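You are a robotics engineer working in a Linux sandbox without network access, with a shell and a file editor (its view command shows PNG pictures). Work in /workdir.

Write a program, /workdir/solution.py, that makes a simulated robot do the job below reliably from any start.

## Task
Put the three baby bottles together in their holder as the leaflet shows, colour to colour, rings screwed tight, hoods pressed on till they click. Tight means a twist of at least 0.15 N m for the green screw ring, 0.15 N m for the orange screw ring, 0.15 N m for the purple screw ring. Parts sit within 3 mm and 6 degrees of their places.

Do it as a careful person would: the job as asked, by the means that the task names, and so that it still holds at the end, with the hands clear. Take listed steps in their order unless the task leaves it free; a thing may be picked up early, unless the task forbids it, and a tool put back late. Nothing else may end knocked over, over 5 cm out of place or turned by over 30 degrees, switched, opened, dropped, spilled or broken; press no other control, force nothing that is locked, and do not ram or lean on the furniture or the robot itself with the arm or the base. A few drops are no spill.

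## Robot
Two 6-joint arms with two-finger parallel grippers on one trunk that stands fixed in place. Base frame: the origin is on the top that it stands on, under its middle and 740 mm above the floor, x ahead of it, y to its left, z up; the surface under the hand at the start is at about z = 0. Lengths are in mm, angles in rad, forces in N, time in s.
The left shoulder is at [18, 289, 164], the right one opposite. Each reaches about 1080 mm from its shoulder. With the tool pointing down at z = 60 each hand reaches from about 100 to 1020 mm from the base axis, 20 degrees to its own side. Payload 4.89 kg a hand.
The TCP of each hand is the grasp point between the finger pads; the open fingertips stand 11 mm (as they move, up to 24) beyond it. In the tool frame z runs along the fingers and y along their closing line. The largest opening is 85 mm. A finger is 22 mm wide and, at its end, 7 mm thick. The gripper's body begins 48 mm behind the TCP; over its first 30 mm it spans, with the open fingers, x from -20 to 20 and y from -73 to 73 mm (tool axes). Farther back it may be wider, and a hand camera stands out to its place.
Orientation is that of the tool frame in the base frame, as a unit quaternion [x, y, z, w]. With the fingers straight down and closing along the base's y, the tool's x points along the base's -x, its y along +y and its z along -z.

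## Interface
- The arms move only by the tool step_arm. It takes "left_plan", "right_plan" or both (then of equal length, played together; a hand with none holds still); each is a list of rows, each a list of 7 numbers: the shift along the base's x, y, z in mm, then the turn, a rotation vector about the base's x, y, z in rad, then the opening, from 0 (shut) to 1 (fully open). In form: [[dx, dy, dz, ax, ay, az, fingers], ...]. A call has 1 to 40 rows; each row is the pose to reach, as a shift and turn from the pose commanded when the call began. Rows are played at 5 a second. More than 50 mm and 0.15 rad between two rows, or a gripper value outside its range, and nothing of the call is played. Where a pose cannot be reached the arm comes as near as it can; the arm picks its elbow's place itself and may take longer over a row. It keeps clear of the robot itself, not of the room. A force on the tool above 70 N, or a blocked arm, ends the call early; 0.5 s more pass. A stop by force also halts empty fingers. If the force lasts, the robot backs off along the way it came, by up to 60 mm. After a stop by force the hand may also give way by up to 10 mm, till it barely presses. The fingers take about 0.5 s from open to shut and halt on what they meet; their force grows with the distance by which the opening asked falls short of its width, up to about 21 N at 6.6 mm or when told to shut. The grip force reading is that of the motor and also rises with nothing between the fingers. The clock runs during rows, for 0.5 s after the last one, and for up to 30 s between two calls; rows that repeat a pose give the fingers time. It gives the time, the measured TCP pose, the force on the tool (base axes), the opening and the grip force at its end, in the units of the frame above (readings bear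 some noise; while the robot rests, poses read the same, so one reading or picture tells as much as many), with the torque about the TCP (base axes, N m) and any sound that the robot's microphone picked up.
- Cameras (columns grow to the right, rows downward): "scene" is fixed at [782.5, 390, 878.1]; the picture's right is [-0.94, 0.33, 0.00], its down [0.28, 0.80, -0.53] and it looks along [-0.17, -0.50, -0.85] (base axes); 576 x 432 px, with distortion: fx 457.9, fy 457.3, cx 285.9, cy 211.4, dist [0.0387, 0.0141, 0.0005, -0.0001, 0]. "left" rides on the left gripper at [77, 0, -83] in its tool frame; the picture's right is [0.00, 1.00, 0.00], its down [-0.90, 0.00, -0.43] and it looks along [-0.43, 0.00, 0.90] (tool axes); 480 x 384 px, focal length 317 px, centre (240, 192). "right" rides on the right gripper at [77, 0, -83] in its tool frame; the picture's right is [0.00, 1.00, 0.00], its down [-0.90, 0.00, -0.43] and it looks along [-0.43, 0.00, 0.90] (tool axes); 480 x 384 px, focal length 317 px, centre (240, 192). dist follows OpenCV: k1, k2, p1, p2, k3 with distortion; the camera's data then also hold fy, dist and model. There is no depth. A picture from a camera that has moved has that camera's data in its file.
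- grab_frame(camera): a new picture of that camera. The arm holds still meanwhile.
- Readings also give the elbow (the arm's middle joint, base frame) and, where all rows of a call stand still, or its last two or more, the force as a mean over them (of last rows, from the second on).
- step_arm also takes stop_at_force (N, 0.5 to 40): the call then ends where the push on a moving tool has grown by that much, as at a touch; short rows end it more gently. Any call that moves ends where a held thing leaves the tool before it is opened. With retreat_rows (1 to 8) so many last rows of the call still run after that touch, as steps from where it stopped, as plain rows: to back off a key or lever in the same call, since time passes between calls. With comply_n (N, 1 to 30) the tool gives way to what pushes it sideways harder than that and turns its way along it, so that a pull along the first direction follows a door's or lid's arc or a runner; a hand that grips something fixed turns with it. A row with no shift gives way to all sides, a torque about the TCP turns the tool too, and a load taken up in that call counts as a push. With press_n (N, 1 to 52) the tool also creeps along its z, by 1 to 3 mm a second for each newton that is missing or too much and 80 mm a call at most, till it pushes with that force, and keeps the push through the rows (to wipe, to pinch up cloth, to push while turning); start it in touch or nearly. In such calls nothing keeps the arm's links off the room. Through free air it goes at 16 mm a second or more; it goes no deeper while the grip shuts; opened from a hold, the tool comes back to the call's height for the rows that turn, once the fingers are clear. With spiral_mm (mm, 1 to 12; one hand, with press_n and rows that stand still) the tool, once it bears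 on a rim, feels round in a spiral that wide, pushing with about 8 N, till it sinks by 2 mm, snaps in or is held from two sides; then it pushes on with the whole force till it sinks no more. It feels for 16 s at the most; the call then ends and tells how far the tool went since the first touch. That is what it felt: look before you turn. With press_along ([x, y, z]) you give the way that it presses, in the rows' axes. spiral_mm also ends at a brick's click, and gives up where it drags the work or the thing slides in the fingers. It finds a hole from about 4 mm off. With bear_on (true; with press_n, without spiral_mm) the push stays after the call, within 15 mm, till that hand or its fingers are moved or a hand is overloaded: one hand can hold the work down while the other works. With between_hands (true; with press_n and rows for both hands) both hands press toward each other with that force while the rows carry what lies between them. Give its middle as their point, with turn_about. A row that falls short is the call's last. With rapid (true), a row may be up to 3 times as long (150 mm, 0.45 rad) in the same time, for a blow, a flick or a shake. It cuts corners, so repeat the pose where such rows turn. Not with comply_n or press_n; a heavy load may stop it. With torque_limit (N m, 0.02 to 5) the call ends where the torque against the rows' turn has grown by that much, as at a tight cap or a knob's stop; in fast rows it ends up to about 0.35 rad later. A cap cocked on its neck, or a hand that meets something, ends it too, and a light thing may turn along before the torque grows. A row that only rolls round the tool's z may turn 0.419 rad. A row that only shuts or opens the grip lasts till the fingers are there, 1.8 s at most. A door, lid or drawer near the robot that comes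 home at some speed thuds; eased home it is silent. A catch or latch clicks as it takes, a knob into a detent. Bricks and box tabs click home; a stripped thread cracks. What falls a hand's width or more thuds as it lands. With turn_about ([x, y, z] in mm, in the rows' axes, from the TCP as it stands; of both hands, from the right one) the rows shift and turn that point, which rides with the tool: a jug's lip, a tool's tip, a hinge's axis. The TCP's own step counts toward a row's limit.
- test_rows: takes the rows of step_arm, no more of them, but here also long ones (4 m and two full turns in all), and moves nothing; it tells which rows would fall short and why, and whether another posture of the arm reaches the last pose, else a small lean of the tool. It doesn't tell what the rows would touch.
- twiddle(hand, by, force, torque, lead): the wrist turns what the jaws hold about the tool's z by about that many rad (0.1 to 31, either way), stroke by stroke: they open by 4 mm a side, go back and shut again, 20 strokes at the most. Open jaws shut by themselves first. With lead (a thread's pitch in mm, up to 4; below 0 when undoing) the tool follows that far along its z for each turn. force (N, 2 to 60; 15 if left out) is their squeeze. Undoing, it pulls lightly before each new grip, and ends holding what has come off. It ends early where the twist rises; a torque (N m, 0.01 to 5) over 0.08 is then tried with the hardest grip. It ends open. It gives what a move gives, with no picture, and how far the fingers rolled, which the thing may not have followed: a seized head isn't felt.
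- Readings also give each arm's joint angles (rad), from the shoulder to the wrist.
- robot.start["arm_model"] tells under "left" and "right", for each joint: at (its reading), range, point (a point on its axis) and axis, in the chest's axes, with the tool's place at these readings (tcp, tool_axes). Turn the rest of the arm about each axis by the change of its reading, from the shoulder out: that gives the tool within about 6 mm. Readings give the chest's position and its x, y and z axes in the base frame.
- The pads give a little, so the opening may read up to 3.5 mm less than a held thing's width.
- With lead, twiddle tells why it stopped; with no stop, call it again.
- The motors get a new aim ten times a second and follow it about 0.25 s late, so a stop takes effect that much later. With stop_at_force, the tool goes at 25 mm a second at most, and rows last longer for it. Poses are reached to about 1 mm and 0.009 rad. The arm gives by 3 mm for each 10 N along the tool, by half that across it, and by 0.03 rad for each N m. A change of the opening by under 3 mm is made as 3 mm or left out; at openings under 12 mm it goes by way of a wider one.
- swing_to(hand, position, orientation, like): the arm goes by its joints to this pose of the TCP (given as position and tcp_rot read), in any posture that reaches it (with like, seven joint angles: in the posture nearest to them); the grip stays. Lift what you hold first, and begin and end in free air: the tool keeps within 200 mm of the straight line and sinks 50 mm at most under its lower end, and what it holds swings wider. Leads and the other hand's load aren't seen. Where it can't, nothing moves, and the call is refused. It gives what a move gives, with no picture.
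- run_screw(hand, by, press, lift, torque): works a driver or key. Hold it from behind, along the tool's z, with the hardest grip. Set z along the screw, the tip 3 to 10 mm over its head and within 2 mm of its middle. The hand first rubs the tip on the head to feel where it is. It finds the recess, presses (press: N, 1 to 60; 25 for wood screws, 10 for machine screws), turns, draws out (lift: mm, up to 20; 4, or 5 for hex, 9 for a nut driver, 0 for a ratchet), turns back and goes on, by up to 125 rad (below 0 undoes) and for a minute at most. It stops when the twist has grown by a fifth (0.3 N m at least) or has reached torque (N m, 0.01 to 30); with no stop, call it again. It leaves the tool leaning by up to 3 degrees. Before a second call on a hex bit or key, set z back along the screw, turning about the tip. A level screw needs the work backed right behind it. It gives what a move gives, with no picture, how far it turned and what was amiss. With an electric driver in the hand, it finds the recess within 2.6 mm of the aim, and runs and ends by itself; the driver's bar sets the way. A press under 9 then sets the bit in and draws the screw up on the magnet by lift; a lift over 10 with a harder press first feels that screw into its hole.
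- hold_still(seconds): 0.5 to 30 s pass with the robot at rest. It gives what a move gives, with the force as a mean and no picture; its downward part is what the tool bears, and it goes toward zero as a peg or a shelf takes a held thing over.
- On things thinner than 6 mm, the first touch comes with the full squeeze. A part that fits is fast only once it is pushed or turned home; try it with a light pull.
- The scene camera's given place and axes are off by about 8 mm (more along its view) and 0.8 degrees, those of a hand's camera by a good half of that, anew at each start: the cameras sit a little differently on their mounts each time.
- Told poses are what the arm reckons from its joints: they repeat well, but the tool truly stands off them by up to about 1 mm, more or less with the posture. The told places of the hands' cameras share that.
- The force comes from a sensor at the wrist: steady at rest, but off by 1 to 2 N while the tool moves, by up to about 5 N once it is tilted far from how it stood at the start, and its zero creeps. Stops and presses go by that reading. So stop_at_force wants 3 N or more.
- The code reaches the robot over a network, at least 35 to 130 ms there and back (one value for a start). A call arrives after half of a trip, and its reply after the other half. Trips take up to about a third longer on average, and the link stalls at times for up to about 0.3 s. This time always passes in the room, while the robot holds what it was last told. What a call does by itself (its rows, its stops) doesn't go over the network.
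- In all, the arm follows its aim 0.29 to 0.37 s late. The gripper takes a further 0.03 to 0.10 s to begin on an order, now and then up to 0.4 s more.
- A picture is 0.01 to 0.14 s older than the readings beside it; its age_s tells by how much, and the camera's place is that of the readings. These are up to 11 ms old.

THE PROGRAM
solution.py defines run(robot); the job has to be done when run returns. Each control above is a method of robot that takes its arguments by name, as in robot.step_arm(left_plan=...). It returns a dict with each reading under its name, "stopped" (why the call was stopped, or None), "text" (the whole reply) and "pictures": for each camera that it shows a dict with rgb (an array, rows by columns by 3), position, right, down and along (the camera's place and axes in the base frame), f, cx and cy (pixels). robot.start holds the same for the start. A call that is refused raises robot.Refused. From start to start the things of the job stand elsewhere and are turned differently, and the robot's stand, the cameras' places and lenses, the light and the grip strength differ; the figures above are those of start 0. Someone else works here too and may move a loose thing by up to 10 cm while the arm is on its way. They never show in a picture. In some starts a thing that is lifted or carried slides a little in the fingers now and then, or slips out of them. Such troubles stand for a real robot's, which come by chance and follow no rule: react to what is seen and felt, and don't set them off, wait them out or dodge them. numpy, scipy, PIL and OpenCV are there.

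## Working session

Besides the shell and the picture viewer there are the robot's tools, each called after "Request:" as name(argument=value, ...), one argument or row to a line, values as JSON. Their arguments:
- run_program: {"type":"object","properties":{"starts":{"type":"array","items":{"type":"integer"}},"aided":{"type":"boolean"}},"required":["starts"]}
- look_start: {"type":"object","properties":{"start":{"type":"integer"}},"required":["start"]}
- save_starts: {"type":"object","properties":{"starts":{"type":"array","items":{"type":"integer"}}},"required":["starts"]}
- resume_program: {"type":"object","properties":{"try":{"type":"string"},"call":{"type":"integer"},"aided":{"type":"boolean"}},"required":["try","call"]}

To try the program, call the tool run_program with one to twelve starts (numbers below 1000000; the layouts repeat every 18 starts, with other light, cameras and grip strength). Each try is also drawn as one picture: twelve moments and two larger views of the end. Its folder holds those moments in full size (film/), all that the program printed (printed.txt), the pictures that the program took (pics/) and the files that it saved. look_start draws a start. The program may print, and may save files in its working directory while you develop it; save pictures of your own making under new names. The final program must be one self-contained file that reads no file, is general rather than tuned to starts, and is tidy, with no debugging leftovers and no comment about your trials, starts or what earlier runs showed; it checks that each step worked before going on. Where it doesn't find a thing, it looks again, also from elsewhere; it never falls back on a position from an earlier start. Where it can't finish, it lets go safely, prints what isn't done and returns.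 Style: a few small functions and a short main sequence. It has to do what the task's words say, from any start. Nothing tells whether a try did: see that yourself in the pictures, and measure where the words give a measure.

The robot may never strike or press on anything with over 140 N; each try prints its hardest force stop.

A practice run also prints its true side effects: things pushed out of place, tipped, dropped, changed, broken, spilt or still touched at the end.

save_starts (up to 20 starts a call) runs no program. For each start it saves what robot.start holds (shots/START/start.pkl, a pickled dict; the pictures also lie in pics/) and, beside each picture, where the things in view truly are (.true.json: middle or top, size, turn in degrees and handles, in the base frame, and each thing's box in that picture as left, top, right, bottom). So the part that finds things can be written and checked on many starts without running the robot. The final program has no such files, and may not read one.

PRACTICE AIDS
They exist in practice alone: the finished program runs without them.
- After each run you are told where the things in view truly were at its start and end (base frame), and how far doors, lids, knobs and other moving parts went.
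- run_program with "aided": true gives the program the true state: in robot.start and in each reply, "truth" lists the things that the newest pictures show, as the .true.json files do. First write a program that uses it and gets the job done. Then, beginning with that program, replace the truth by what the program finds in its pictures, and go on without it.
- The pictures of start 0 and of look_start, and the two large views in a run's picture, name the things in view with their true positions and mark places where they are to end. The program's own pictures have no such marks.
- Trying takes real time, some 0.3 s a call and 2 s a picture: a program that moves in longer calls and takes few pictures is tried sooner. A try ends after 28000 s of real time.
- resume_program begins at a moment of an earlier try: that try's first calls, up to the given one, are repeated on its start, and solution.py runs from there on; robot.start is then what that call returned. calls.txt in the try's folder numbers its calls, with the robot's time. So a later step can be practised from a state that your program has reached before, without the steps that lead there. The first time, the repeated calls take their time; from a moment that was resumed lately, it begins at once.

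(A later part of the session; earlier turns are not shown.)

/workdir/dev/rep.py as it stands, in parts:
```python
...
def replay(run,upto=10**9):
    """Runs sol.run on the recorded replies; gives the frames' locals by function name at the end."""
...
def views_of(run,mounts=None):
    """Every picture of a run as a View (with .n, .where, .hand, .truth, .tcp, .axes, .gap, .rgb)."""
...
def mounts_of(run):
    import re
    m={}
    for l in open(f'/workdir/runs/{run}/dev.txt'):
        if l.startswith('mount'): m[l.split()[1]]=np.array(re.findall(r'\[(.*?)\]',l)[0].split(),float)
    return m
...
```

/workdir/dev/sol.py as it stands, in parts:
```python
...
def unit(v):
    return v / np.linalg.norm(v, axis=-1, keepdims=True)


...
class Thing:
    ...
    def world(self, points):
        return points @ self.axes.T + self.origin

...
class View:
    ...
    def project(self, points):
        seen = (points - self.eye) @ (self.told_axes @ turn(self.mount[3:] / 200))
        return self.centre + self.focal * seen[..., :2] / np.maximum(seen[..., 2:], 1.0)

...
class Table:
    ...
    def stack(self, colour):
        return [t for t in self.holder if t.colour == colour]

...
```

```bash
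cd /workdir; cat dev/src/h_cell.py dev/src/i_job.py
```

```text
# ---------------------------------------------------------------- moving and looking

class Cell:
    """Both arms and the table. One arm works at a time; the other waits folded."""

    def __init__(self, robot):
        readings = dict(robot.start)
        self.hands = [Hand(robot, name, readings) for name in SIDE]
        self.table = Table()

    def other(self, hand):
        return self.hands[hand is self.hands[0]]

    def space(self, hand, gap=None, but=()):
        """What the hand must keep clear of while the other arm is parked."""
        other = self.other(hand)
        tcp, axes, links = forward(other.name, other.parked)
        arm = [*links, (tcp - 95 * axes[:, 2], tcp - 20 * axes[:, 2], 105)]
        return Space(hand.name, self.table.things(but), arm, hand.gap if gap is None else gap, hand.load)

    def park(self, hand):
        if np.abs(hand.joints - hand.parked).max() > 0.1:
            hand.follow(self.space(hand).route(hand.joints, hand.parked))

    def go(self, hand, tcp, axes):
        """Takes the tool to a pose by a free way, after the other arm has made room."""
        self.park(self.other(hand))
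        hand.follow(self.space(hand).route(hand.joints, inverse(hand.name, tcp, axes)))

    def inspect(self, hand, point, like, distance):
        """A view of the point from a free place, with the tool as nearly as may be turned like `like`."""
        axes = np.concatenate([[like], *(tool_axes(SPINS[::3], lean) for lean in LEANS[[0, 3, 4]])])
        costs = np.linalg.norm(turn_between(like, axes), axis=1)
        options = sorted(itertools.product(range(len(axes)), (0, 40, 90, 150, 220)), key=lambda o: costs[o[0]] + o[1] / 250)
        space = self.space(hand)
        for batch in np.array_split(options, 12):
            turned, depth = axes[batch[:, 0]], distance + batch[:, 1:]
            tcp = point - (52 - 0.3 * depth) * turned[..., 0] - depth * turned[..., 2]
            sight = np.linspace(point, tcp + turned @ CAMERA, 20, axis=1)[:, 5:]
            free = (space.room_at(tcp, turned) > 8) & (clearance(sight, self.table.fixed).min(1) > 15)
            if free.any():
                self.go(hand, tcp[free.argmax()], turned[free.argmax()])
                return hand.look()
        raise Trouble(f"the {hand.name} camera cannot get a view")

    def two_views(self, hand, point, distance, apart):
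        """Views of the point with the fingers down, so many rad apart."""
        yaw = np.arctan2(-hand.axes[0, 1], hand.axes[1, 1])
        second = yaw - np.copysign(apart, hand.joints[5] * SIDE[hand.name])
        return [self.inspect(hand, point, tool_axes(angle), distance) for angle in (yaw, second)]

    def look_round(self, hand):
        """Lifts the hand without swinging the arm and takes pictures all round the wrist."""
        high, pictures = np.array([hand.joints[0], -0.12, 1.42, 1.3, np.pi / 2, 0.0]), []
        for roll in (-2.6, -1.3, 0.0, 1.3, 2.6):
            hand.follow(joint_steps(hand.name, [hand.joints, high + roll * np.eye(6)[5]]))
            pictures.append(hand.picture())
        hand.follow(joint_steps(hand.name, [hand.joints, hand.parked]))
        hand.wood = table_chroma([picture[0] for picture in pictures])
        return [View(*picture, hand.mount, hand.wood) for picture in pictures]

    def survey(self):
        """Looks round from high up, corrects the cameras on the holder and finds the parts."""
        table, views = self.table, {hand: self.look_round(hand) for hand in self.hands}
        table.find_leaflet(sum(views.values(), []))
        table.find_holder(sum(views.values(), []))
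        for hand in self.hands:
            views[hand] += [self.inspect(hand, table.holder[0].middle, tool_axes(yaw), distance)
                            for yaw, distance in ((2.7, 260), (1.5, 160), (0, 200), (-1.5, 200), (-2.6, 160))]
            table.holder = refine(views[hand], table.holder, table.fixed, ON_TABLE,
                                  reaches=(14, 10, 6, 4, 3, 2, 1.5, 1.5), mount_spread=5.0)
            print("mount", hand.name, hand.mount, table.holder[0].origin)  # DEV
        table.find_leaflet(sum(views.values(), []))
        table.find_parts(sum(views.values(), []))

    def look_for_missing(self):
        """Searches the table from above, outward from where a part was last known, till none is missing."""
        spots = [np.array([x, y, 0.0]) for x in (150, 380, 610) for y in (-390, -130, 130, 390)]
        trace = self.table.trace * [1, 1, 0]
        for spot in [trace, *sorted(spots, key=lambda s: np.linalg.norm(s - trace))]:
            if self.table.missing():
                print("look", spot, [(t.kind, t.colour) for t in self.table.missing()])  # DEV
                with contextlib.suppress(Trouble):
                    self.table.review(self.two_views(self.hands[int(spot[1] < -60)], spot, 230, 2.8))
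        for part in self.table.missing():
            raise Trouble(f"a {part.kind} is nowhere to be seen")

    def sight(self, hand, colour, like):
        """Measures the top of a stack with the hand that is to work there, for the arms reckon a little differently."""
        table = self.table
        views = [self.inspect(hand, table.stack(colour)[-1].middle, like, 100)]
        if not table.follow_holder(views):
            table.find_holder(self.two_views(hand, table.holder[0].origin, 300, 2.8))
            raise Trouble("the holder has been moved")
        body = [t for t in table.stack(colour)[-2:] if t.kind != "bottle"]
        return refine(views, body, table.things(but=body), (1, 1, 0.01, 0.01, 0.01, 0.01), reaches=(4, 2, 1.5))[-1].top


# ---------------------------------------------------------------- the job

Plan = collections.namedtuple("Plan", "hand part colour lean pick_spin place_spin")
TRIES = 6


def pick_ease(cell, hand, part, lean, spins=SPINS):
    tcp, axes = grip_poses(part, lean, spins)
    space = cell.space(hand, GRIPS[part.kind].opened, but=[part])
    return space.ease(tcp, axes, (0, -25 * axes[..., 2], -70 * axes[..., 2], LIFT * Z))


def choose(cell, kind):
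    """The easiest way to take one of the loose parts of this kind to an open place."""
    @functools.cache
    def place_ease(hand, colour, lean):
        space = cell.space(hand, GRIPS[kind].opened, but=cell.table.stack(colour))
        return space.ease(*grip_poses(cell.table.place_for(kind, colour), lean), (0, (ENTRY[kind] + 10) * Z))

    best, plan = -np.inf, None
    for lean, hand, part in itertools.product(LEANS, cell.hands, [t for t in cell.table.loose if t.kind == kind]):
        if best > 2 * ROOMY - 4 - 2 * lean ** 2:
            break
        picking = pick_ease(cell, hand, part, lean)
        for colour in cell.table.open_colours(kind):
            if part.colour in (colour, None) and picking.max() + ROOMY > best:
                placing = place_ease(hand, colour, lean)
                if picking.max() + placing.max() > best:
                    best = picking.max() + placing.max()
                    plan = Plan(hand, part, colour, lean, SPINS[picking.argmax()], SPINS[placing.argmax()])
    if not plan:
        raise Trouble(f"no free grip on a {kind}")
    print("plan", kind, plan.colour, plan.hand.name, plan.part.middle, np.degrees([plan.part.tilt, *plan[3:]]).round(), round(best, 1))  # DEV
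    return plan


def grip_pose(cell, plan, views):
    """The planned grip on the part as the views show it."""
    cell.table.review(views)
    if plan.part not in cell.table.loose or pick_ease(cell, plan.hand, plan.part, plan.lean, np.array([plan.pick_spin])) == -np.inf:
        raise Trouble(f"things at the {plan.part.kind} are not where they were")
    return grip_poses(plan.part, plan.lean, plan.pick_spin)


def pick(cell, plan):
    hand, part = plan.hand, plan.part
    views = [cell.inspect(hand, part.middle, grip_poses(part, plan.lean, plan.pick_spin)[1], 130)]
    tcp, axes = grip_pose(cell, plan, views)
    cell.go(hand, tcp - 70 * axes[:, 2], axes)
    tcp, axes = grip_pose(cell, plan, [hand.look()])
    hand.slide(tcp - 55 * axes[:, 2], axes)
    if hand.slide(tcp, axes, 5, stop_at_force=8):
        hand.grip(GRIPS[part.kind].closed)
    if abs(hand.gap - GRIPS[part.kind].width) > 3:
        hand.grip(GRIPS[part.kind].opened)
        hand.slide(tcp - 70 * axes[:, 2], axes)
        raise Trouble(f"the fingers did not close on the {part.kind}")
    print("  gripped", hand.gap, hand.read("grasp_force"))  # DEV
    cell.table.loose.remove(part)
    hand.carry(part)
    hand.load.origin[1], hand.source, hand.axes_at_grip = 0, part, hand.axes
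    hand.slide(hand.tcp + LIFT * Z, stride=15)
    check_load(hand, hand.look())


def check_load(hand, view):
    """Makes sure that the part is in the fingers, and takes note if it has slid."""
    DEV(what="load", hand=hand.name, mount=hand.mount.copy(), load=(hand.load.kind, hand.load.colour, hand.load.origin.copy(), hand.load.axes.copy()))  # DEV
    if not hand.holding:
        print("  gap", hand.gap, hand.read("grasp_force"))  # DEV
        raise Trouble(f"the {hand.load.kind} has left the fingers")
    print("  load", hand.gap, hand.read("grasp_force"), support([view], hand.held.pieces, []))  # DEV


def lower(hand, tcp, axes):
    """Lowers the load gently to the pose, or till it meets something; tells how far short it stays."""
    if hand.slide(tcp + 12 * Z, axes, 5, stop_at_force=6):
        hand.slide(tcp - 1 * Z, axes, 2, stop_at_force=5)
    print("  lowered", hand.tcp - tcp, hand.read("ft_force"))  # DEV
    return hand.tcp[2] - tcp[2]


def let_go(hand, rise):
    hand.grip(GRIPS[hand.load.kind].opened)
    hand.load = None
    hand.slide(hand.tcp + rise * Z, stride=15)


def place(cell, hand, goal, like):
    entry = ENTRY[goal.kind]
    tcp, axes = hand.aim(goal, like)
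    cell.go(hand, tcp + (entry + 10) * Z, axes)
    for attempt in range(3):
        view = hand.look()
        check_load(hand, view)
        tcp, axes = hand.aim(goal, like)
        hand.slide(tcp + entry * Z, axes)
        short = lower(hand, tcp, axes)
        if short > 2.5 and attempt:
            hand.press(8, press_along=[0, 0, -1], spiral_mm=5)
            short = hand.tcp[2] - tcp[2]
        if short < 2.5 and hand.holding:
            return let_go(hand, entry + 10)
        hand.slide(tcp + (entry + 10) * Z, axes, 10)
    raise Trouble(f"the {goal.kind} does not go into its place")


def verify(cell, hand, part):
    """Checks from two sides that the part sits in its place; if it does not, it counts as loose again."""
    table = cell.table
    table.holder.append(part)
    views, others = cell.two_views(hand, part.top, 90, 1.5), table.things(but=[part])
    seen = refine(views, part.pieces, others, (3, 3, 2, 4, 4, 0.01), reaches=(8, 5, 3, 2, 1.5))
    score, off = support(views, seen, others)[0], np.linalg.norm(seen[0].middle - part.middle)
    print("  verify", seen[0].middle - part.middle, np.degrees(seen[0].tilt).round(1), round(score, 2))  # DEV
    if score < 0.8 * SURE[part.kind] or off > 4 or seen[0].tilt > np.radians(6):
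        table.holder.remove(part)
        table.trace = part.middle
        if score > SURE[part.kind]:
            table.loose.append(Thing(part.kind, hand.source.colour, seen[0].origin, seen[0].axes))
        raise Trouble(f"the {part.kind} does not sit in its place")


def fit(cell, kind):
    """Takes one part of the kind to its place and tells the colour of its stack."""
    cell.look_for_missing()
    plan = choose(cell, kind)
    hand, goal = plan.hand, cell.table.place_for(kind, plan.colour)
    like = grip_poses(goal, plan.lean, plan.place_spin)[1]
    hand.grip(GRIPS[kind].opened)
    goal.origin[:2] = cell.sight(hand, plan.colour, like if kind != "vent" else tool_axes(plan.place_spin))[:2]
    pick(cell, plan)
    place(cell, hand, goal, like)
    verify(cell, hand, goal.at([*goal.origin[:2], (LET_GO if kind == "ring" else SEAT)[kind]]))
    return plan.colour


def widest_sweep(cell, tcp, colour):
    """The hand that can turn farthest clockwise about the upright through tcp, its first axes and the angle."""
    best = 0, None
    for hand in sorted(cell.hands, key=lambda h: np.abs(h.joints - h.parked).max() < 0.1):
        joints = np.tile(inverse(hand.name, tcp, tool_axes(0.0)), (59, 1))
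        joints[:, 5] = SIDE[hand.name] * np.linspace(2.9, -2.9, 59)
        if within_limits(joints).all():
            axes = forward(hand.name, joints)[1]
            free = cell.space(hand, 54, cell.table.stack(colour)).room_at(tcp, axes, (-8 * Z, 60 * Z)) > 0
            for start, stop in np.flatnonzero(np.diff(np.r_[0, free, 0])).reshape(-1, 2):
                if stop - start > best[0]:
                    best = stop - start, (hand, axes[start], (stop - start - 1) * 0.1)
    if best[0] < 15:
        raise Trouble("no room for the hand over the bottle")
    return best[1]


def screw(cell, colour):
    """Runs the ring down and tightens it. The fingertips bear on its shoulder, which keeps the bottle still."""
    above = 16 + fingertip(42.5)
    tcp = cell.table.stack(colour)[-1].origin + above * Z
    hand, first, sweep = widest_sweep(cell, tcp, colour)
    hand.grip(54)
    tcp[:2] = cell.sight(hand, colour, first)[:2]
    cell.go(hand, tcp + 60 * Z, first)
    for _ in range(8):
        idle = hand.read("moment")[2]
        hand.slide(tcp + 4 * Z, first, 5, stop_at_force=8)
        hand.slide(tcp + 1 * Z, first, 5, stop_at_force=8)
        hand.grip(0)
        hand.roll(0, 1, press_n=15)
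        print("  start", hand.tcp, hand.gap, hand.read("ft_force"))  # DEV
        hand.roll(-(sweep - 0.8), 0.2, press_n=15)
        tcp[2] = hand.tcp[2]
        print("  stroke", hand.tcp, round(hand.read("moment")[2] - idle, 2), hand.read("ft_force"))  # DEV
        if tcp[2] < SEAT["ring"] + above + 1.2:
            hand.press(46)
            for _ in range(2):
                hand.roll(-0.35, 0.05, press_n=46, torque_limit=0.4)
                print("  tight", hand.tcp, round(hand.read("moment")[2] - idle, 2), hand.read("ft_force"))  # DEV
            break
        hand.grip(54)
        hand.slide(tcp + 25 * Z)
        hand.follow(joint_steps(hand.name, [hand.joints, inverse(hand.name, tcp + 8 * Z, first)]))
    hand.grip(54)
    cell.table.stack(colour)[-1].origin[2] = SEAT["ring"]
    hand.slide(tcp + 90 * Z)


def click(cell, colour):
    """Presses the hood home with the shut fingers."""
    tcp = cell.table.stack(colour)[-1].top + fingertip(0) * Z
    hand, first, sweep = widest_sweep(cell, tcp, colour)
    axes = turn(-sweep / 2 * Z) @ first
    hand.grip(0)
    cell.go(hand, tcp + 25 * Z, axes)
    hand.slide(tcp - 3 * Z, axes, 3, stop_at_force=5)
    print("  touch", hand.tcp - tcp)  # DEV
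    for force in (20, 35, 50):
        hand.press(force)
        print("  click", force, hand.tcp - tcp, hand.read("ft_force"), "heard" in hand.readings["text"])  # DEV
        if "heard" in hand.readings["text"]:
            break
    hand.slide(tcp + 70 * Z)


def free_hands(cell):
    """Puts what a hand still holds back where it came from."""
    for hand in cell.hands:
        if hand.load and hand.holding:
            tcp, axes = hand.aim(hand.source, hand.axes_at_grip)
            cell.go(hand, tcp + LIFT * Z, axes)
            lower(hand, tcp, axes)
            let_go(hand, LIFT)
            cell.table.loose.append(hand.source)
        elif hand.load:
            cell.table.trace, hand.load = hand.tcp, None


def persist(action, cell, *arguments):
    """Tries the action till it works; raises what kept it from working if it never does."""
    for tries_left in reversed(range(TRIES)):
        try:
            free_hands(cell)
            return action(cell, *arguments)
        except Trouble as trouble:
            print("TROUBLE", trouble)  # DEV
            if not tries_left:
                raise


def DEV(**kw): pass  # DEV


def run(robot):
    cell = Cell(robot)
    cell.survey()
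    for kind in STEPS:
        for _ in COLOURS:
            colour = persist(fit, cell, kind)
            if kind == "ring":
                persist(screw, cell, colour)
            if kind == "hood":
                persist(click, cell, colour)
    for hand in cell.hands:
        cell.park(hand)
```

```bash
cd /workdir; cat dev/spy.py dev/rep.py dev/data.py; ls runs/020_start1 | head -30; ls runs/020_start1/film
```

```text
"""Development wrapper: records every call, and replays them offline."""
import pickle, sys, time, traceback, cv2, numpy as np
def pack(r):
    r=dict(r)
    if r.get('pictures'):
        r['pictures']={k:{**p,'rgb':cv2.imencode('.png',p['rgb'])[1]} for k,p in r['pictures'].items()}
    return r
def unpack(r):
    r=dict(r)
    if r.get('pictures'):
        r['pictures']={k:{**p,'rgb':cv2.imdecode(p['rgb'],1)} for k,p in r['pictures'].items()}
    return r
def where():
    return '/'.join(f.name for f in traceback.extract_stack() if f.filename.endswith('sol.py'))
class Spy:
    def __init__(s,robot):
        s.robot=robot; s.start=robot.start; s.Refused=robot.Refused; s.n=0; s.truth=robot.start.get('truth')
        s.f=open('log.pkl','wb'); pickle.dump(('start',{},pack(robot.start),'',0),s.f); s.t=time.process_time()
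    def __getattr__(s,name):
        def call(**kw):
            cpu=time.process_time()-s.t
            try: r=getattr(s.robot,name)(**kw)
            except s.Refused as e:
                print('REFUSED',name,e,where()); pickle.dump((name,kw,{'refused':str(e)},where(),cpu),s.f); raise
            s.n+=1
            if r.get('truth'): s.truth=r['truth']
            pickle.dump((name,kw,pack(r),where(),cpu),s.f); s.f.flush()
            t=r.get('text','')
            if r.get('stopped') or 'heard' in t or 'out of reach' in t:
                print(f'  [{s.n}] {where()[4:]}:',(r.get('stopped') or '').split(';')[0][:90],[l for l in t.split('\n') if 'heard' in l or 'out of reach' in l])
            s.t=time.process_time()
            return r
        return call
def load(run):
    out=[]
    with open(f'/workdir/runs/{run}/log.pkl','rb') as f:
        while True:
            try: out.append(pickle.load(f))
            except EOFError: return out
class End(BaseException): pass
class Replay:
    class Refused(Exception): pass
    def __init__(s,run,upto=10**9):
        s.log=load(run); s.start=unpack(s.log[0][2]); s.n=0; s.upto=upto; s.truth=s.start.get('truth')
    def __getattr__(s,name):
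        def call(**kw):
            s.n+=1
            if s.n>=len(s.log) or s.n>s.upto or s.log[s.n][0]!=name: raise End(s.n,name)
            r=unpack(s.log[s.n][2])
            if r.get('truth'): s.truth=r['truth']
            return r
        return call
import sys; sys.path.insert(0,'/workdir/dev')
from data import *
import sol, spy, traceback
def replay(run,upto=10**9):
    """Runs sol.run on the recorded replies; gives the frames' locals by function name at the end."""
    R=spy.Replay(run,upto)
    try: sol.run(R); return R,{}
    except BaseException as e:
        print('ended:',repr(e),'at call',R.n)
        tb=e.__traceback__; L={}
        while tb: L[tb.tb_frame.f_code.co_name]=tb.tb_frame.f_locals; tb=tb.tb_next
        return R,L
def calls(run,a=0,b=10**9):
    for i,(n,kw,r,w,cpu) in enumerate(spy.load(run)):
        if a<=i<b and i:
            h='left' if ('left_plan' in kw or kw.get('camera')=='left') else 'right'
            o={k:v for k,v in kw.items() if 'plan' not in k}
            print(i,w[4:],h[0],len(kw.get(h+'_plan',[])),o,f'cpu{cpu:.1f}',r.get('time_s'),r.get(h+'_position'),r.get(h+'_finger_gap'),r.get(h+'_ft_force'),r.get('stopped') or '')
def all_truth(log,a=0,b=10**9):
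    seen={}
    for l in log[a:b]:
        for t in l[2].get('truth',[]): seen[(t['name'],tuple(t['centre']))]=t
    return things_of(seen.values())
def views_of(run,mounts=None):
    """Every picture of a run as a View (with .n, .where, .hand, .truth, .tcp, .axes, .gap, .rgb)."""
    log=spy.load(run); st=dict(log[0][2]); raw=[]
    for i,(n,kw,r,w,cpu) in enumerate(log[1:],1):
        if n=='grab_frame':
            h=kw['camera']
            if h=='scene': continue
            raw.append((i,w,h,spy.unpack(r)['pictures'][h],np.array(st[h+'_position']),Rotation.from_quat(st[h+'_tcp_rot']).as_matrix(),st[h+'_finger_gap'],r.get('truth'),[l for name in SIDE for l in forward(name,np.delete(st[name+'_joint angles'],2))[2][:4]]+STANDS+[MAST]))
        else: st.update(r)
    wood={h:table_chroma([x[3] for x in raw if x[2]==h][:5]) for h in SIDE}
    mounts=mounts or {h:np.zeros(6) for h in SIDE}; V=[]
    for i,w,h,p,tcp,axes,gap,truth,links in raw:
        v=View(p,tcp,axes,gap,links,mounts[h],wood[h]); v.n,v.where,v.hand,v.truth,v.tcp,v.axes,v.gap,v.rgb=i,w,h,truth,tcp,axes,gap,p['rgb']; V.append(v)
    return V
def devs(run):
    out=[]
    with open(f'/workdir/runs/{run}/dev.pkl','rb') as f:
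        while True:
            try: out.append(pickle.load(f))
            except EOFError: return out
def mounts_of(run):
    import re
    m={}
    for l in open(f'/workdir/runs/{run}/dev.txt'):
        if l.startswith('mount'): m[l.split()[1]]=np.array(re.findall(r'\[(.*?)\]',l)[0].split(),float)
    return m
def poses(log):
    st={}; out=[]
    for l in log:
        st={**st,**{k:v for k,v in l[2].items() if k not in('pictures','truth','text')}}; out.append(st)
    return out
def pose(st,h): return np.array(st[h+'_position']),Rotation.from_quat(st[h+'_tcp_rot']).as_matrix()
import sys, pickle, glob, numpy as np, cv2
sys.path.insert(0,'/workdir/dev')
from sol import *
np.set_printoptions(precision=2,suppress=True,linewidth=200)
KIND={'banded':'bottle','vent':'vent','teat':'teat','ring':'ring','hood':'hood'}
def things_of(truth):
    out=[]
    for t in truth:
        n=t['name']; c=np.array(t['centre'],float)
        col=n.split()[0] if n.split()[0] in COLOURS else None
        if 'holder' in n:
            A=turn(np.radians(t['yaw'])*Z)
            for i,k in enumerate(COLOURS): out.append(Thing('socket',k,c*[1,1,0]+A@[(i-1)*84,4,12],A))
            continue
        k=[v for key,v in KIND.items() if key in n][0]
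        th=Thing(k,col,c-SHAPES[k].height/2*Z); th.truth=t; out.append(th)
    return out
def survey(s):
    D=pickle.load(open(glob.glob(f'/workdir/runs/01[45]_start{s}/survey.pkl')[0],'rb'))
    mounts={h:np.zeros(6) for h in SIDE}
    wood={h:table_chroma([d['pic'] for d in D if d['hand']==h]) for h in SIDE}
    V=[]
    for d in D:
        v=View(d['pic'],*d['pose'],d['gap'],STANDS+[MAST]+forward(d['hand'],inverse(d['hand'],*d['pose']))[2][:4],mounts[d['hand']],wood[d['hand']]); v.rgb=d['pic']['rgb']; v.hand=d['hand']; V.append(v)
    T={(t['name'],tuple(t['centre'])):t for d in D for t in d['truth']}
    return V,things_of(T.values()),wood
STARTS=[18,19,20,21,22,23,24,25,26,27,30,34]
PAL={'green':(0,200,0),'orange':(0,120,255),'purple':(200,0,160),'blue':(255,160,60),'white':(255,255,255),'amber':(0,255,255),'wood':(60,60,60)}
def paintpic(v): return (sum(v.paint[k][...,None]*np.array(c) for k,c in PAL.items())*(0.3+0.7*v.free[...,None])).astype(np.uint8)
def grid(ims,cols):
    ims=list(ims)
    while len(ims)%cols: ims.append(ims[0]*0)
    return np.vstack([np.hstack(ims[i:i+cols]) for i in range(0,len(ims),cols)])
def overlay(v,things,others=(),sc=1):
    im=cv2.resize(v.rgb[:,:,::-1],None,fx=sc,fy=sc,interpolation=cv2.INTER_CUBIC)
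    for t in things:
        p,a,o=v.contour(t,[x for x in others if x is not t])
        if not len(p): continue
        px=v.project(t.world(p))
        for q,oo,f in zip((px+.5)*sc-.5,o,sample(v.free,px)):
            if f>.5: cv2.circle(im,(int(round(q[0])),int(round(q[1]))),0 if sc<2 else 1,(0,0,255) if oo else (255,0,0),-1)
    return im
def world(s):
    V,T,_=survey(s); K=pickle.load(open(f'/workdir/tmp/known{s}.pkl','rb'))
    L=Thing(*K[0]); S={t.colour:t for t in T if t.kind=='socket'}; a,b=S['green'].origin,S['purple'].origin
    plate=Thing('plate',None,(a+b)/2*[1,1,0],turn(np.arctan2(*(b-a)[1::-1])*Z))
    parts=[t for t in T if t.kind not in('socket','vent')]+[Thing(*k) for k in K if k[0]=='vent']
    return L,plate,S,parts
calls.txt
dev.pkl
dev.txt
film
film.png
log.pkl
pics
printed.txt
sol_used.py
solution.py
00_0s.png
01_37s.png
02_97s.png
03_172s.png
04_244s.png
05_339s.png
06_522s.png
07_719s.png
08_889s.png
09_1040s.png
10_1281s.png
11_1467s.png
```

```bash
cd /workdir; cat runs/020_start1/dev.txt | cut -c1-170 | head -220
```

```text
mount left [ 0.7  4.4  2.7 -0.9 -1.8  1.2] [ 501.7 -112.4   12. ]
mount right [ 3.2  0.9 -4.9 -0.   0.  -0.9] [ 503.3 -112.4   12. ]
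  found bottle green [651.7 252.2  55. ] 0.0 0.8
  found bottle orange [ 666.6 -255.    55. ] 0.0 0.79
  found bottle purple [ 667.3 -410.2   55. ] 0.0 0.78
  found vent None [670.1  90.4  11.8] 79.0 0.8
  found vent None [573.3 242.5  11.8] 79.0 0.8
  found vent None [613.2 136.6  11.8] 79.0 0.77
  found teat None [462.3 105.7  22. ] 0.0 0.58
  found teat None [ 671.2 -328.6   22. ] 0.0 0.57
  found teat None [462.5 105.8  22. ] 0.0 0.54
  found ring green [540.2 110.5  11. ] 0.0 0.89
  found hood green [495.  229.7  23. ] 0.0 0.89
  found hood orange [474.8 170.2  23. ] 0.0 0.86
  found ring orange [540.  169.9  11. ] 0.0 0.84
  found hood purple [434.9 229.7  23. ] 0.0 0.91
  found ring purple [380.4 116.5  11. ] 0.0 0.89
plan bottle green left [651.7 252.2  55. ] [  0.   0.   0. 330.] 10.8
  holder [-1.8  0.  -0. ] 0.88
  gripped 53.5 42.5
  load 53.5 42.3 [0.7]
  load 53.5 43.1 [0.6]
  lowered [-0.7  0.1 -0.2] [-0.1  0.3  3.7]
  verify [-0.5  1.   2.2] 0.1 0.7
plan bottle orange right [ 666.6 -255.    55. ] [ 0.  0.  0. 22.] 11.0
  holder [1.8 0.  0. ] 0.88
  gripped 54.0 42.6
  load 54.0 42.7 [0.8]
  load 54.0 42.8 [0.6]
  lowered [-0.1 -0.5  0.3] [ 1.5 -0.2  2.6]
  verify [ 0.1 -1.1  1.7] 0.2 0.73
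plan bottle purple right [ 667.3 -410.2   55. ] [  0.  15. 300.  15.] 10.3
  holder [-0.2  0.2  0. ] 0.86
  gripped 54.0 42.5
  load 54.0 42.5 [0.7]
  load 54.0 42.8 [0.6]
  lowered [ 0.5 -0.2  0.2] [-0.4  0.2  2.8]
  verify [ 0.  -0.8  1.4] 0.3 0.76
plan vent green left [612.3 136.2  11.8] [ 79.  45.   0. 330.] 8.8
  holder [-1.5 -0.2  0. ] 0.75
  gripped 36.0 42.6
  load 36.0 43.3 [0.8]
  load 36.0 42.6 [0.7]
  lowered [ 0.4  0.  -1. ] [-0.6  3.4  2.5]
  verify [-0.3 -1.2  1.6] 3.4 0.9
plan vent orange left [669.   91.8  11.8] [ 79.  45.   0. 315.] 8.5
  holder [-0.2  0.   0. ] 0.76
  gripped 36.0 42.7
  load 36.0 42.9 [0.8]
  load 36.0 42.9 [0.8]
  lowered [-0.1 -0.4 -0.9] [0.5 2.8 2.2]
  verify [ 2.3 -0.3  1.9] 2.8 0.9
plan vent purple right [573.3 242.5  11.8] [ 79.  75.   0. 285.] 6.8
  holder [ 3.1 -0.6 -0. ] 0.8
  gripped 36.0 42.4
  load 36.0 42.5 [0.8]
  load 36.0 43.4 [0.6]
  lowered [ 0.3  0.5 -0.4] [-0.5 -2.9  0.6]
  verify [ 2.  -0.3  1.6] 4.2 0.87
plan teat purple right [ 670.5 -328.1   22. ] [  0.  15. 345.  15.] 11.0
  holder [-1.4  0.5  0. ] 0.75
  gripped 23.5 5.1
  load 23.5 5.3 [0.5]
  load 23.5 4.5 [0.4]
  lowered [-0.1  0.6 -0.2] [ 1.1 -0.8  3.1]
  verify [ 0.4 -1.1  2.1] 2.7 0.7
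plan teat green left [462.5 105.8  22. ] [  0. -15. 322. 330.] 9.1
  holder [-1.2  0.   0. ] 0.68
  gripped 23.5 4.9
  load 23.5 5.1 [0.5]
  load 23.5 5.3 [0.5]
  lowered [-0.3 -0.6 -0.4] [ 0.3 -0.8  2.7]
  verify [-0.2 -0.7  2.5] 3.4 0.66
plan teat orange left [462.3 105.7  22. ] [  0.   0. 308. 322.] 10.9
  holder [-0.4 -0.   0. ] 0.74
  gone teat None [462.3 105.7  22. ] 0.03
TROUBLE things at the teat are not where they were
look [462.3 105.7   0. ] [('teat', None)]
look [380. 130.   0.] [('teat', None)]
look [610. 130.   0.] [('teat', None)]
look [ 380. -130.    0.] [('teat', None)]
look [ 610. -130.    0.] [('teat', None)]
  found teat None [ 588.9 -329.2   22. ] 0.0 0.57
plan teat orange right [ 588.9 -329.2   22. ] [  0.   0. 352.  22.] 11.3
  holder [ 1.4 -0.1  0. ] 0.75
  gripped 24.0 4.6
  load 24.0 5.1 [0.5]
  load 24.0 4.5 [0.5]
  lowered [-0.1  0.5 -0.2] [ 0.6 -0.6  2.7]
  verify [ 0.2 -0.8  1.9] 2.5 0.71
plan ring green left [539.2 109.7  11. ] [  0.   0. 315. 330.] 10.8
  holder [-1.7 -0.1  0. ] 0.69
  gripped 48.5 42.2
  load 48.5 43.2 [0.7]
  load 48.5 42.8 [0.8]
  lowered [-0.7 -0.5  0. ] [1.1 0.4 3.6]
  verify [-0.2  0.1  1. ] 1.1 0.87
  holder [0.4 0.2 0. ] 0.78
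  start [530.3 -33.1 155.3] 42.0 [-0.6  0.8 11.7]
  stroke [530.5 -33.8 152. ] 0.02 [-0.5 -0.1 14. ]
  start [530.6 -33.3 152.9] 41.5 [-0.5  1.  11.8]
  stroke [530.6 -33.9 149.8] 0.04 [ 0.2  1.7 13.8]
  start [530.4 -32.8 151.1] 42.5 [ 0.   1.6 11.7]
  stroke [530.3 -33.3 150.2] 0.13 [-1.1  0.  14. ]
  start [530.4 -33.3 151.2] 41.2 [-0.2  2.  12.8]
  stroke [531.3 -33.7 150.8] 0.13 [-0.2  1.  15.7]
  start [531.  -33.8 151.1] 42.5 [-0.9  1.7 11.6]
  stroke [530.9 -33.7 151. ] 0.11 [-1.3  0.1 14.4]
  start [530.8 -33.3 156.3] 27.2 [ 0.6  0.2 12.2]
  stroke [530.9 -33.7 156.2] 0.16 [ 0.4  0.5 16.7]
  start [530.4 -33.1 157.1] 27.2 [-0.7  2.6 13. ]
  stroke [530.9 -33.9 156.7] 0.13 [-0.2  1.7 14.5]
  start [530.9 -33.1 158.2] 27.2 [-0.1  2.6 12.1]
  stroke [530.4 -33.6 158. ] 0.12 [ 0.5 -1.  14.6]
plan ring orange left [539.5 170.1  11. ] [  0.   0. 352. 322.] 10.9
  holder [-0.4  0.   0. ] 0.73
  gripped 47.5 42.6
  load 47.5 42.7 [0.9]
  load 47.5 42.4 [0.8]
  lowered [-0.  0.  0.] [0.4 0.7 2.2]
  verify [-0.6  0.3  1.4] 1.0 0.89
  holder [ 0.3 -0.3  0. ] 0.75
  start [ 501.6 -113.5  156.1] 42.5 [-0.1  1.7 10.6]
  stroke [ 501.5 -114.   152.9] 0.01 [ 0.3  0.9 14.4]
  start [ 502.1 -114.2  153.8] 41.2 [ 0.1  2.3 11.7]
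  stroke [ 502.6 -113.8  150.4] 0.04 [ 0.5  3.3 13.7]
  start [ 502.2 -113.4  151.8] 42.5 [ 0.   2.3 10.8]
  stroke [ 502.6 -113.4  151.7] 0.11 [ 1.   1.  14.4]
  start [ 501.  -113.8  157.1] 27.2 [-0.6  1.3 12.7]
  stroke [ 501.3 -113.6  157. ] 0.06 [-1.3  1.  13.7]
  start [ 501.9 -113.4  158.7] 27.5 [ 0.5  2.5 10.4]
  stroke [ 502.6 -113.9  158.7] 0.19 [-1.   3.8 15.4]
  start [ 502.  -113.2  159.7] 27.2 [ 0.5  3.  10.8]
  stroke [ 501.8 -114.1  159.6] 0.15 [-1.4  3.7 14.9]
  start [ 502.  -113.7  160.1] 25.2 [ 0.4  2.4 11.2]
  stroke [ 501.7 -113.5  159.1] 0.13 [-1.9  2.3 14.4]
  start [ 501. -114.  160.] 27.2 [ 1.2  1.3 10.4]
  stroke [ 501.5 -114.5  158.6] 0.17 [ 0.5  0.8 14.9]
plan ring purple left [381.1 117.4  11. ] [  0.   0. 338. 315.] 11.0
  holder [-0.6 -0.7  0. ] 0.74
TROUBLE the fingers did not close on the ring
plan ring purple left [380.7 116.7  11. ] [  0.   0. 338. 315.] 11.0
  holder [-0.2  0.2  0. ] 0.74
  gone ring purple [380.7 116.7  11. ] 0.01
  found ring purple [304.1  87.6  11. ] 0.0 0.74
TROUBLE things at the ring are not where they were
plan ring purple left [304.1  87.6  11. ] [  0.   0. 315. 315.] 11.0
  holder [0.1 0.1 0. ] 0.74
  gripped 47.5 42.4
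  load 47.5 41.9 [0.8]
  load 47.5 42.1 [0.8]
  lowered [-0.3  0.3  0.2] [1.3 1.1 3.6]
  verify [-0.4  1.   0.8] 1.2 0.9
  holder [-0.2  1.1  0. ] 0.78
  start [ 472.7 -191.7  156.1] 42.5 [-0.3  2.2 12.1]
  stroke [ 472.6 -192.3  153. ] 0.02 [-0.7  0.6 15.4]
  start [ 472.6 -192.   154.2] 40.8 [ 1.   1.6 12. ]
  stroke [ 472.4 -192.9  150.8] 0.02 [ 0.2  0.6 13.8]
  start [ 472.5 -192.5  156.7] 22.5 [-0.6  1.9 15.8]
  stroke [ 472.6 -192.4  156.6] 0.11 [ 1.   1.8 13.8]
  start [ 472.3 -192.   157.7] 21.2 [-1.2  1.7 12.4]
  stroke [ 472.2 -192.3  157.4] 0.07 [ 0.7 -0.5 13.3]
  start [ 472.1 -191.4  158.5] 20.8 [ 0.2  1.9 12.2]
  stroke [ 471.9 -192.2  158. ] 0.14 [-2.5  1.  16.5]
  start [ 472.3 -191.5  159.1] 24.0 [-0.3  2.8 12.2]
  stroke [ 473.  -192.3  158.8] 0.13 [ 1.8  0.4 15. ]
  start [ 472.6 -191.7  159.9] 22.5 [ 0.9  2.6 11.1]
  stroke [ 472.2 -193.5  159.3] 0.03 [-0.1 -1.3 11.1]
  start [ 472.1 -191.7  160.7] 22.0 [ 0.7  1.6 10.5]
  stroke [ 471.6 -191.6  159.7] 0.12 [-1.9  0.7 15.3]
plan hood green left [495.3 230.8  23. ] [  0.   0.  30. 330.] 11.1
  holder [-0.4 -1.2  0. ] 0.78
  gripped 46.0 11.8
  load 46.0 11.7 [0.6]
  load 46.0 11.4 [0.6]
  lowered [ 0.5 -0.3  0.3] [1.2 0.4 3.3]
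  verify [-0.3  0.4  2.3] 0.2 0.83
  [680] persist/click/slide/step: stopped in row 10 (left hand): the force on the tool changed by as much as was asked []
  touch [0.2 0.4 1. ]
  click 20 [ 1.   0.5 -0.2] [-0.3  0.4 20.8] False
  [682] persist/click/press/step:  ['heard: snap']
  click 35 [ 1.1  0.3 -1. ] [-2.7  2.  34.1] True
plan hood orange left [475.  169.6  23. ] [  0.   0. 352. 315.] 11.0
  holder [ 0.3 -0.   0. ] 0.8
  gripped 46.0 11.1
  load 46.0 11.4 [0.6]
  load 46.0 11.0 [0.6]
  lowered [-0.1  0.   0.5] [1.5 0.4 2.9]
  verify [-0.3  0.7  2.2] 0.4 0.81
  [709] persist/click/slide/step: stopped in row 10 (left hand): the force on the tool changed by as much as was asked []
  touch [ 0.6 -0.3  0.8]
  click 20 [ 0.5 -0.5 -0.1] [ 0.9  0.6 20.2] False
  [711] persist/click/press/step:  ['heard: snap']
  click 35 [ 1.2 -0.9 -0.9] [-1.7  3.3 36.5] True
plan hood purple left [434.9 230.5  23. ] [  0.   0. 352. 308.] 11.0
  holder [0.8 0.1 0. ] 0.81
  gripped 45.5 11.0
  load 45.5 10.7 [0.6]
  load 45.5 10.6 [0.6]
  lowered [ 0.3 -0.5  0.4] [1.9 0.7 3.2]
  verify [-0.3  0.3  2. ] 0.8 0.84
  [738] persist/click/slide/step: stopped in row 10 (left hand): the force on the tool changed by as much as was asked []
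  touch [-0.2 -0.5  1. ]
  click 20 [ 0.1 -0.5  0.1] [-0.3  1.  19.3] False
  [740] persist/click/press/step:  ['heard: snap']
  click 35 [ 0.6 -0.7 -0.8] [-1.   3.  35.2] True
```

View /workdir/runs/020_start1/film.png

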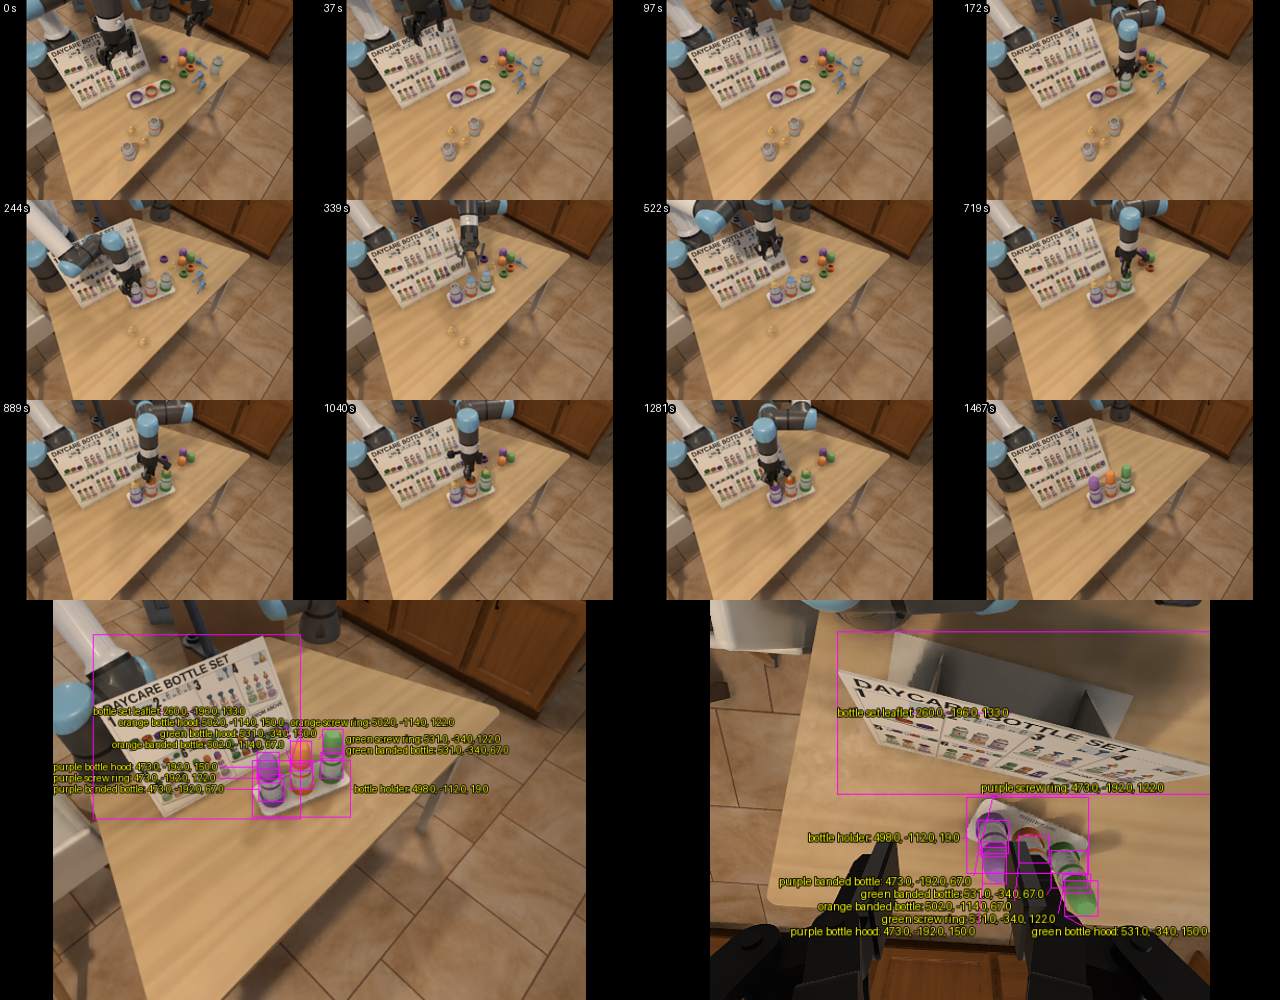

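```bash
cd /workdir; ls tmp | head -80; ls runs/020_start1/pics | head -20; cat runs/020_start1/printed.txt | cut -c1-400 | head -40
```

```text
a.png
a.py
b.png
c.png
cal.py
cal1.npy
cal2.py
cal3.py
cal4.py
col.py
h.py
known18.pkl
known19.pkl
known20.pkl
known21.pkl
known22.pkl
known23.pkl
known24.pkl
known25.pkl
known26.pkl
known27.pkl
known30.pkl
known34.pkl
leaf.py
m.png
m.py
mont.py
o.py
o1.txt
o2.txt
p.sh
prof.py
prof2.py
s18.png
s19.png
s20.png
s21.png
s22.png
s23.png
s24.png
s25.png
s26.png
s27.png
s30.png
s34.png
sc0.png
sc1.png
sc2.png
side.py
t.py
t2.py
000_left.json
000_left.png
000_right.json
000_right.png
000_scene.json
000_scene.png
004_left.json
004_left.png
006_left.json
006_left.png
009_left.json
009_left.png
011_left.json
011_left.png
014_left.json
014_left.png
021_right.json
021_right.png
023_right.json
023_right.png
TROUBLE things at the teat are not where they were
TROUBLE the fingers did not close on the ring
TROUBLE things at the ring are not where they were
  click 35 [ 0.6 -0.7 -0.8] [-1.   3.  35.2] True
 cpu 125
```

```bash
cd /workdir; cat tmp/leaf.py; ls tmp | tail -30; cat > tmp/lf.py <<'E'
import sys; sys.path.insert(0,'/workdir/dev')
from rep import *
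run='020_start1'
V=views_of(run,mounts_of(run))
R,L=replay(run,60)
tab=L['run']['cell'].table
board=tab.fixed[0]
(x0,z0),(x1,z1)=board.shape.outline[:2]
W,H=1266,900
u,v=np.meshgrid(np.linspace(-211,211,W),np.linspace(1,0,H))
P=board.world(np.stack([x0+(x1-x0)*v,u,z0+(z1-z0)*v],-1))
best=np.zeros((H,W)); out=np.zeros((H,W,3),np.uint8)
n=unit(board.axes@np.array([z1-z0,0,x0-x1]))
for w in V[:40]:
    px=w.project(P).astype(np.float32)
    d=w.eye-P; dist=np.linalg.norm(d,axis=-1)
    q=(d@n)/dist**2*cv2.remap(w.free,px,None,cv2.INTER_NEAREST)
    im=cv2.remap(w.rgb,px,None,cv2.INTER_CUBIC)
    m=q>best; out[m]=im[m]; best[m]=q[m]
cv2.imwrite('/workdir/tmp/a.png',out[:,:,::-1])
E
python tmp/lf.py | tail -3
```

```text
import sys; sys.path.insert(0,'dev')
from u import *
from scipy.optimize import least_squares
np.set_printoptions(precision=1,suppress=True)
P={k:load(f'runs/010_start1/pics/{k}') for k in ['005_left','007_left','010_left','016_right','019_right','014_scene']}
obs=[('005_left','fl',431,72),('005_left','tl',146,245),('005_left','tr',597,734),('005_left','fr',683,440),
('016_right','fl',244,386),('016_right','tl',267,700),('016_right','tr',847,376),('016_right','fr',611,122),
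('007_left','fl',682,172),('007_left','bl',385,130),('019_right','fr',186,190),('019_right','br',472,150),('010_left','tl',636,436),('010_left','bl',538,58)]
def pts(x):
    cx,cy,a,W,H,le,D=x; n=np.array([np.cos(a),np.sin(a),0]); t=np.array([-n[1],n[0],0]); c=np.array([cx,cy,1.])
    up=H*(np.cos(le)*np.array([0,0,1])-np.sin(le)*n)
    return dict(fl=c+t*W/2,fr=c-t*W/2,tl=c+t*W/2+up,tr=c-t*W/2+up,bl=c+t*W/2-D*n,br=c-t*W/2-D*n)
f=lambda x:np.concatenate([proj(P[k],pts(x)[n])-np.array([u,v])/2 for k,n,u,v in obs])
r=least_squares(f,[350,-210,-.2,420,297,.45,180],loss='soft_l1'); print(np.round(r.x,3).tolist(),np.degrees(r.x[[2,5]])); print(f(r.x).reshape(-1,2)); print(pts(r.x))
known30.pkl
known34.pkl
leaf.py
m.png
m.py
mont.py
o.py
o1.txt
o2.txt
p.sh
prof.py
prof2.py
s18.png
s19.png
s20.png
s21.png
s22.png
s23.png
s24.png
s25.png
s26.png
s27.png
s30.png
s34.png
sc0.png
sc1.png
sc2.png
side.py
t.py
t2.py
plan bottle green left [651.71 252.15  55.  ] [  0.   0.   0. 330.] 10.8
  holder [-1.84  0.   -0.  ] 0.88
ended: End(61, 'grab_frame') at call 61
```

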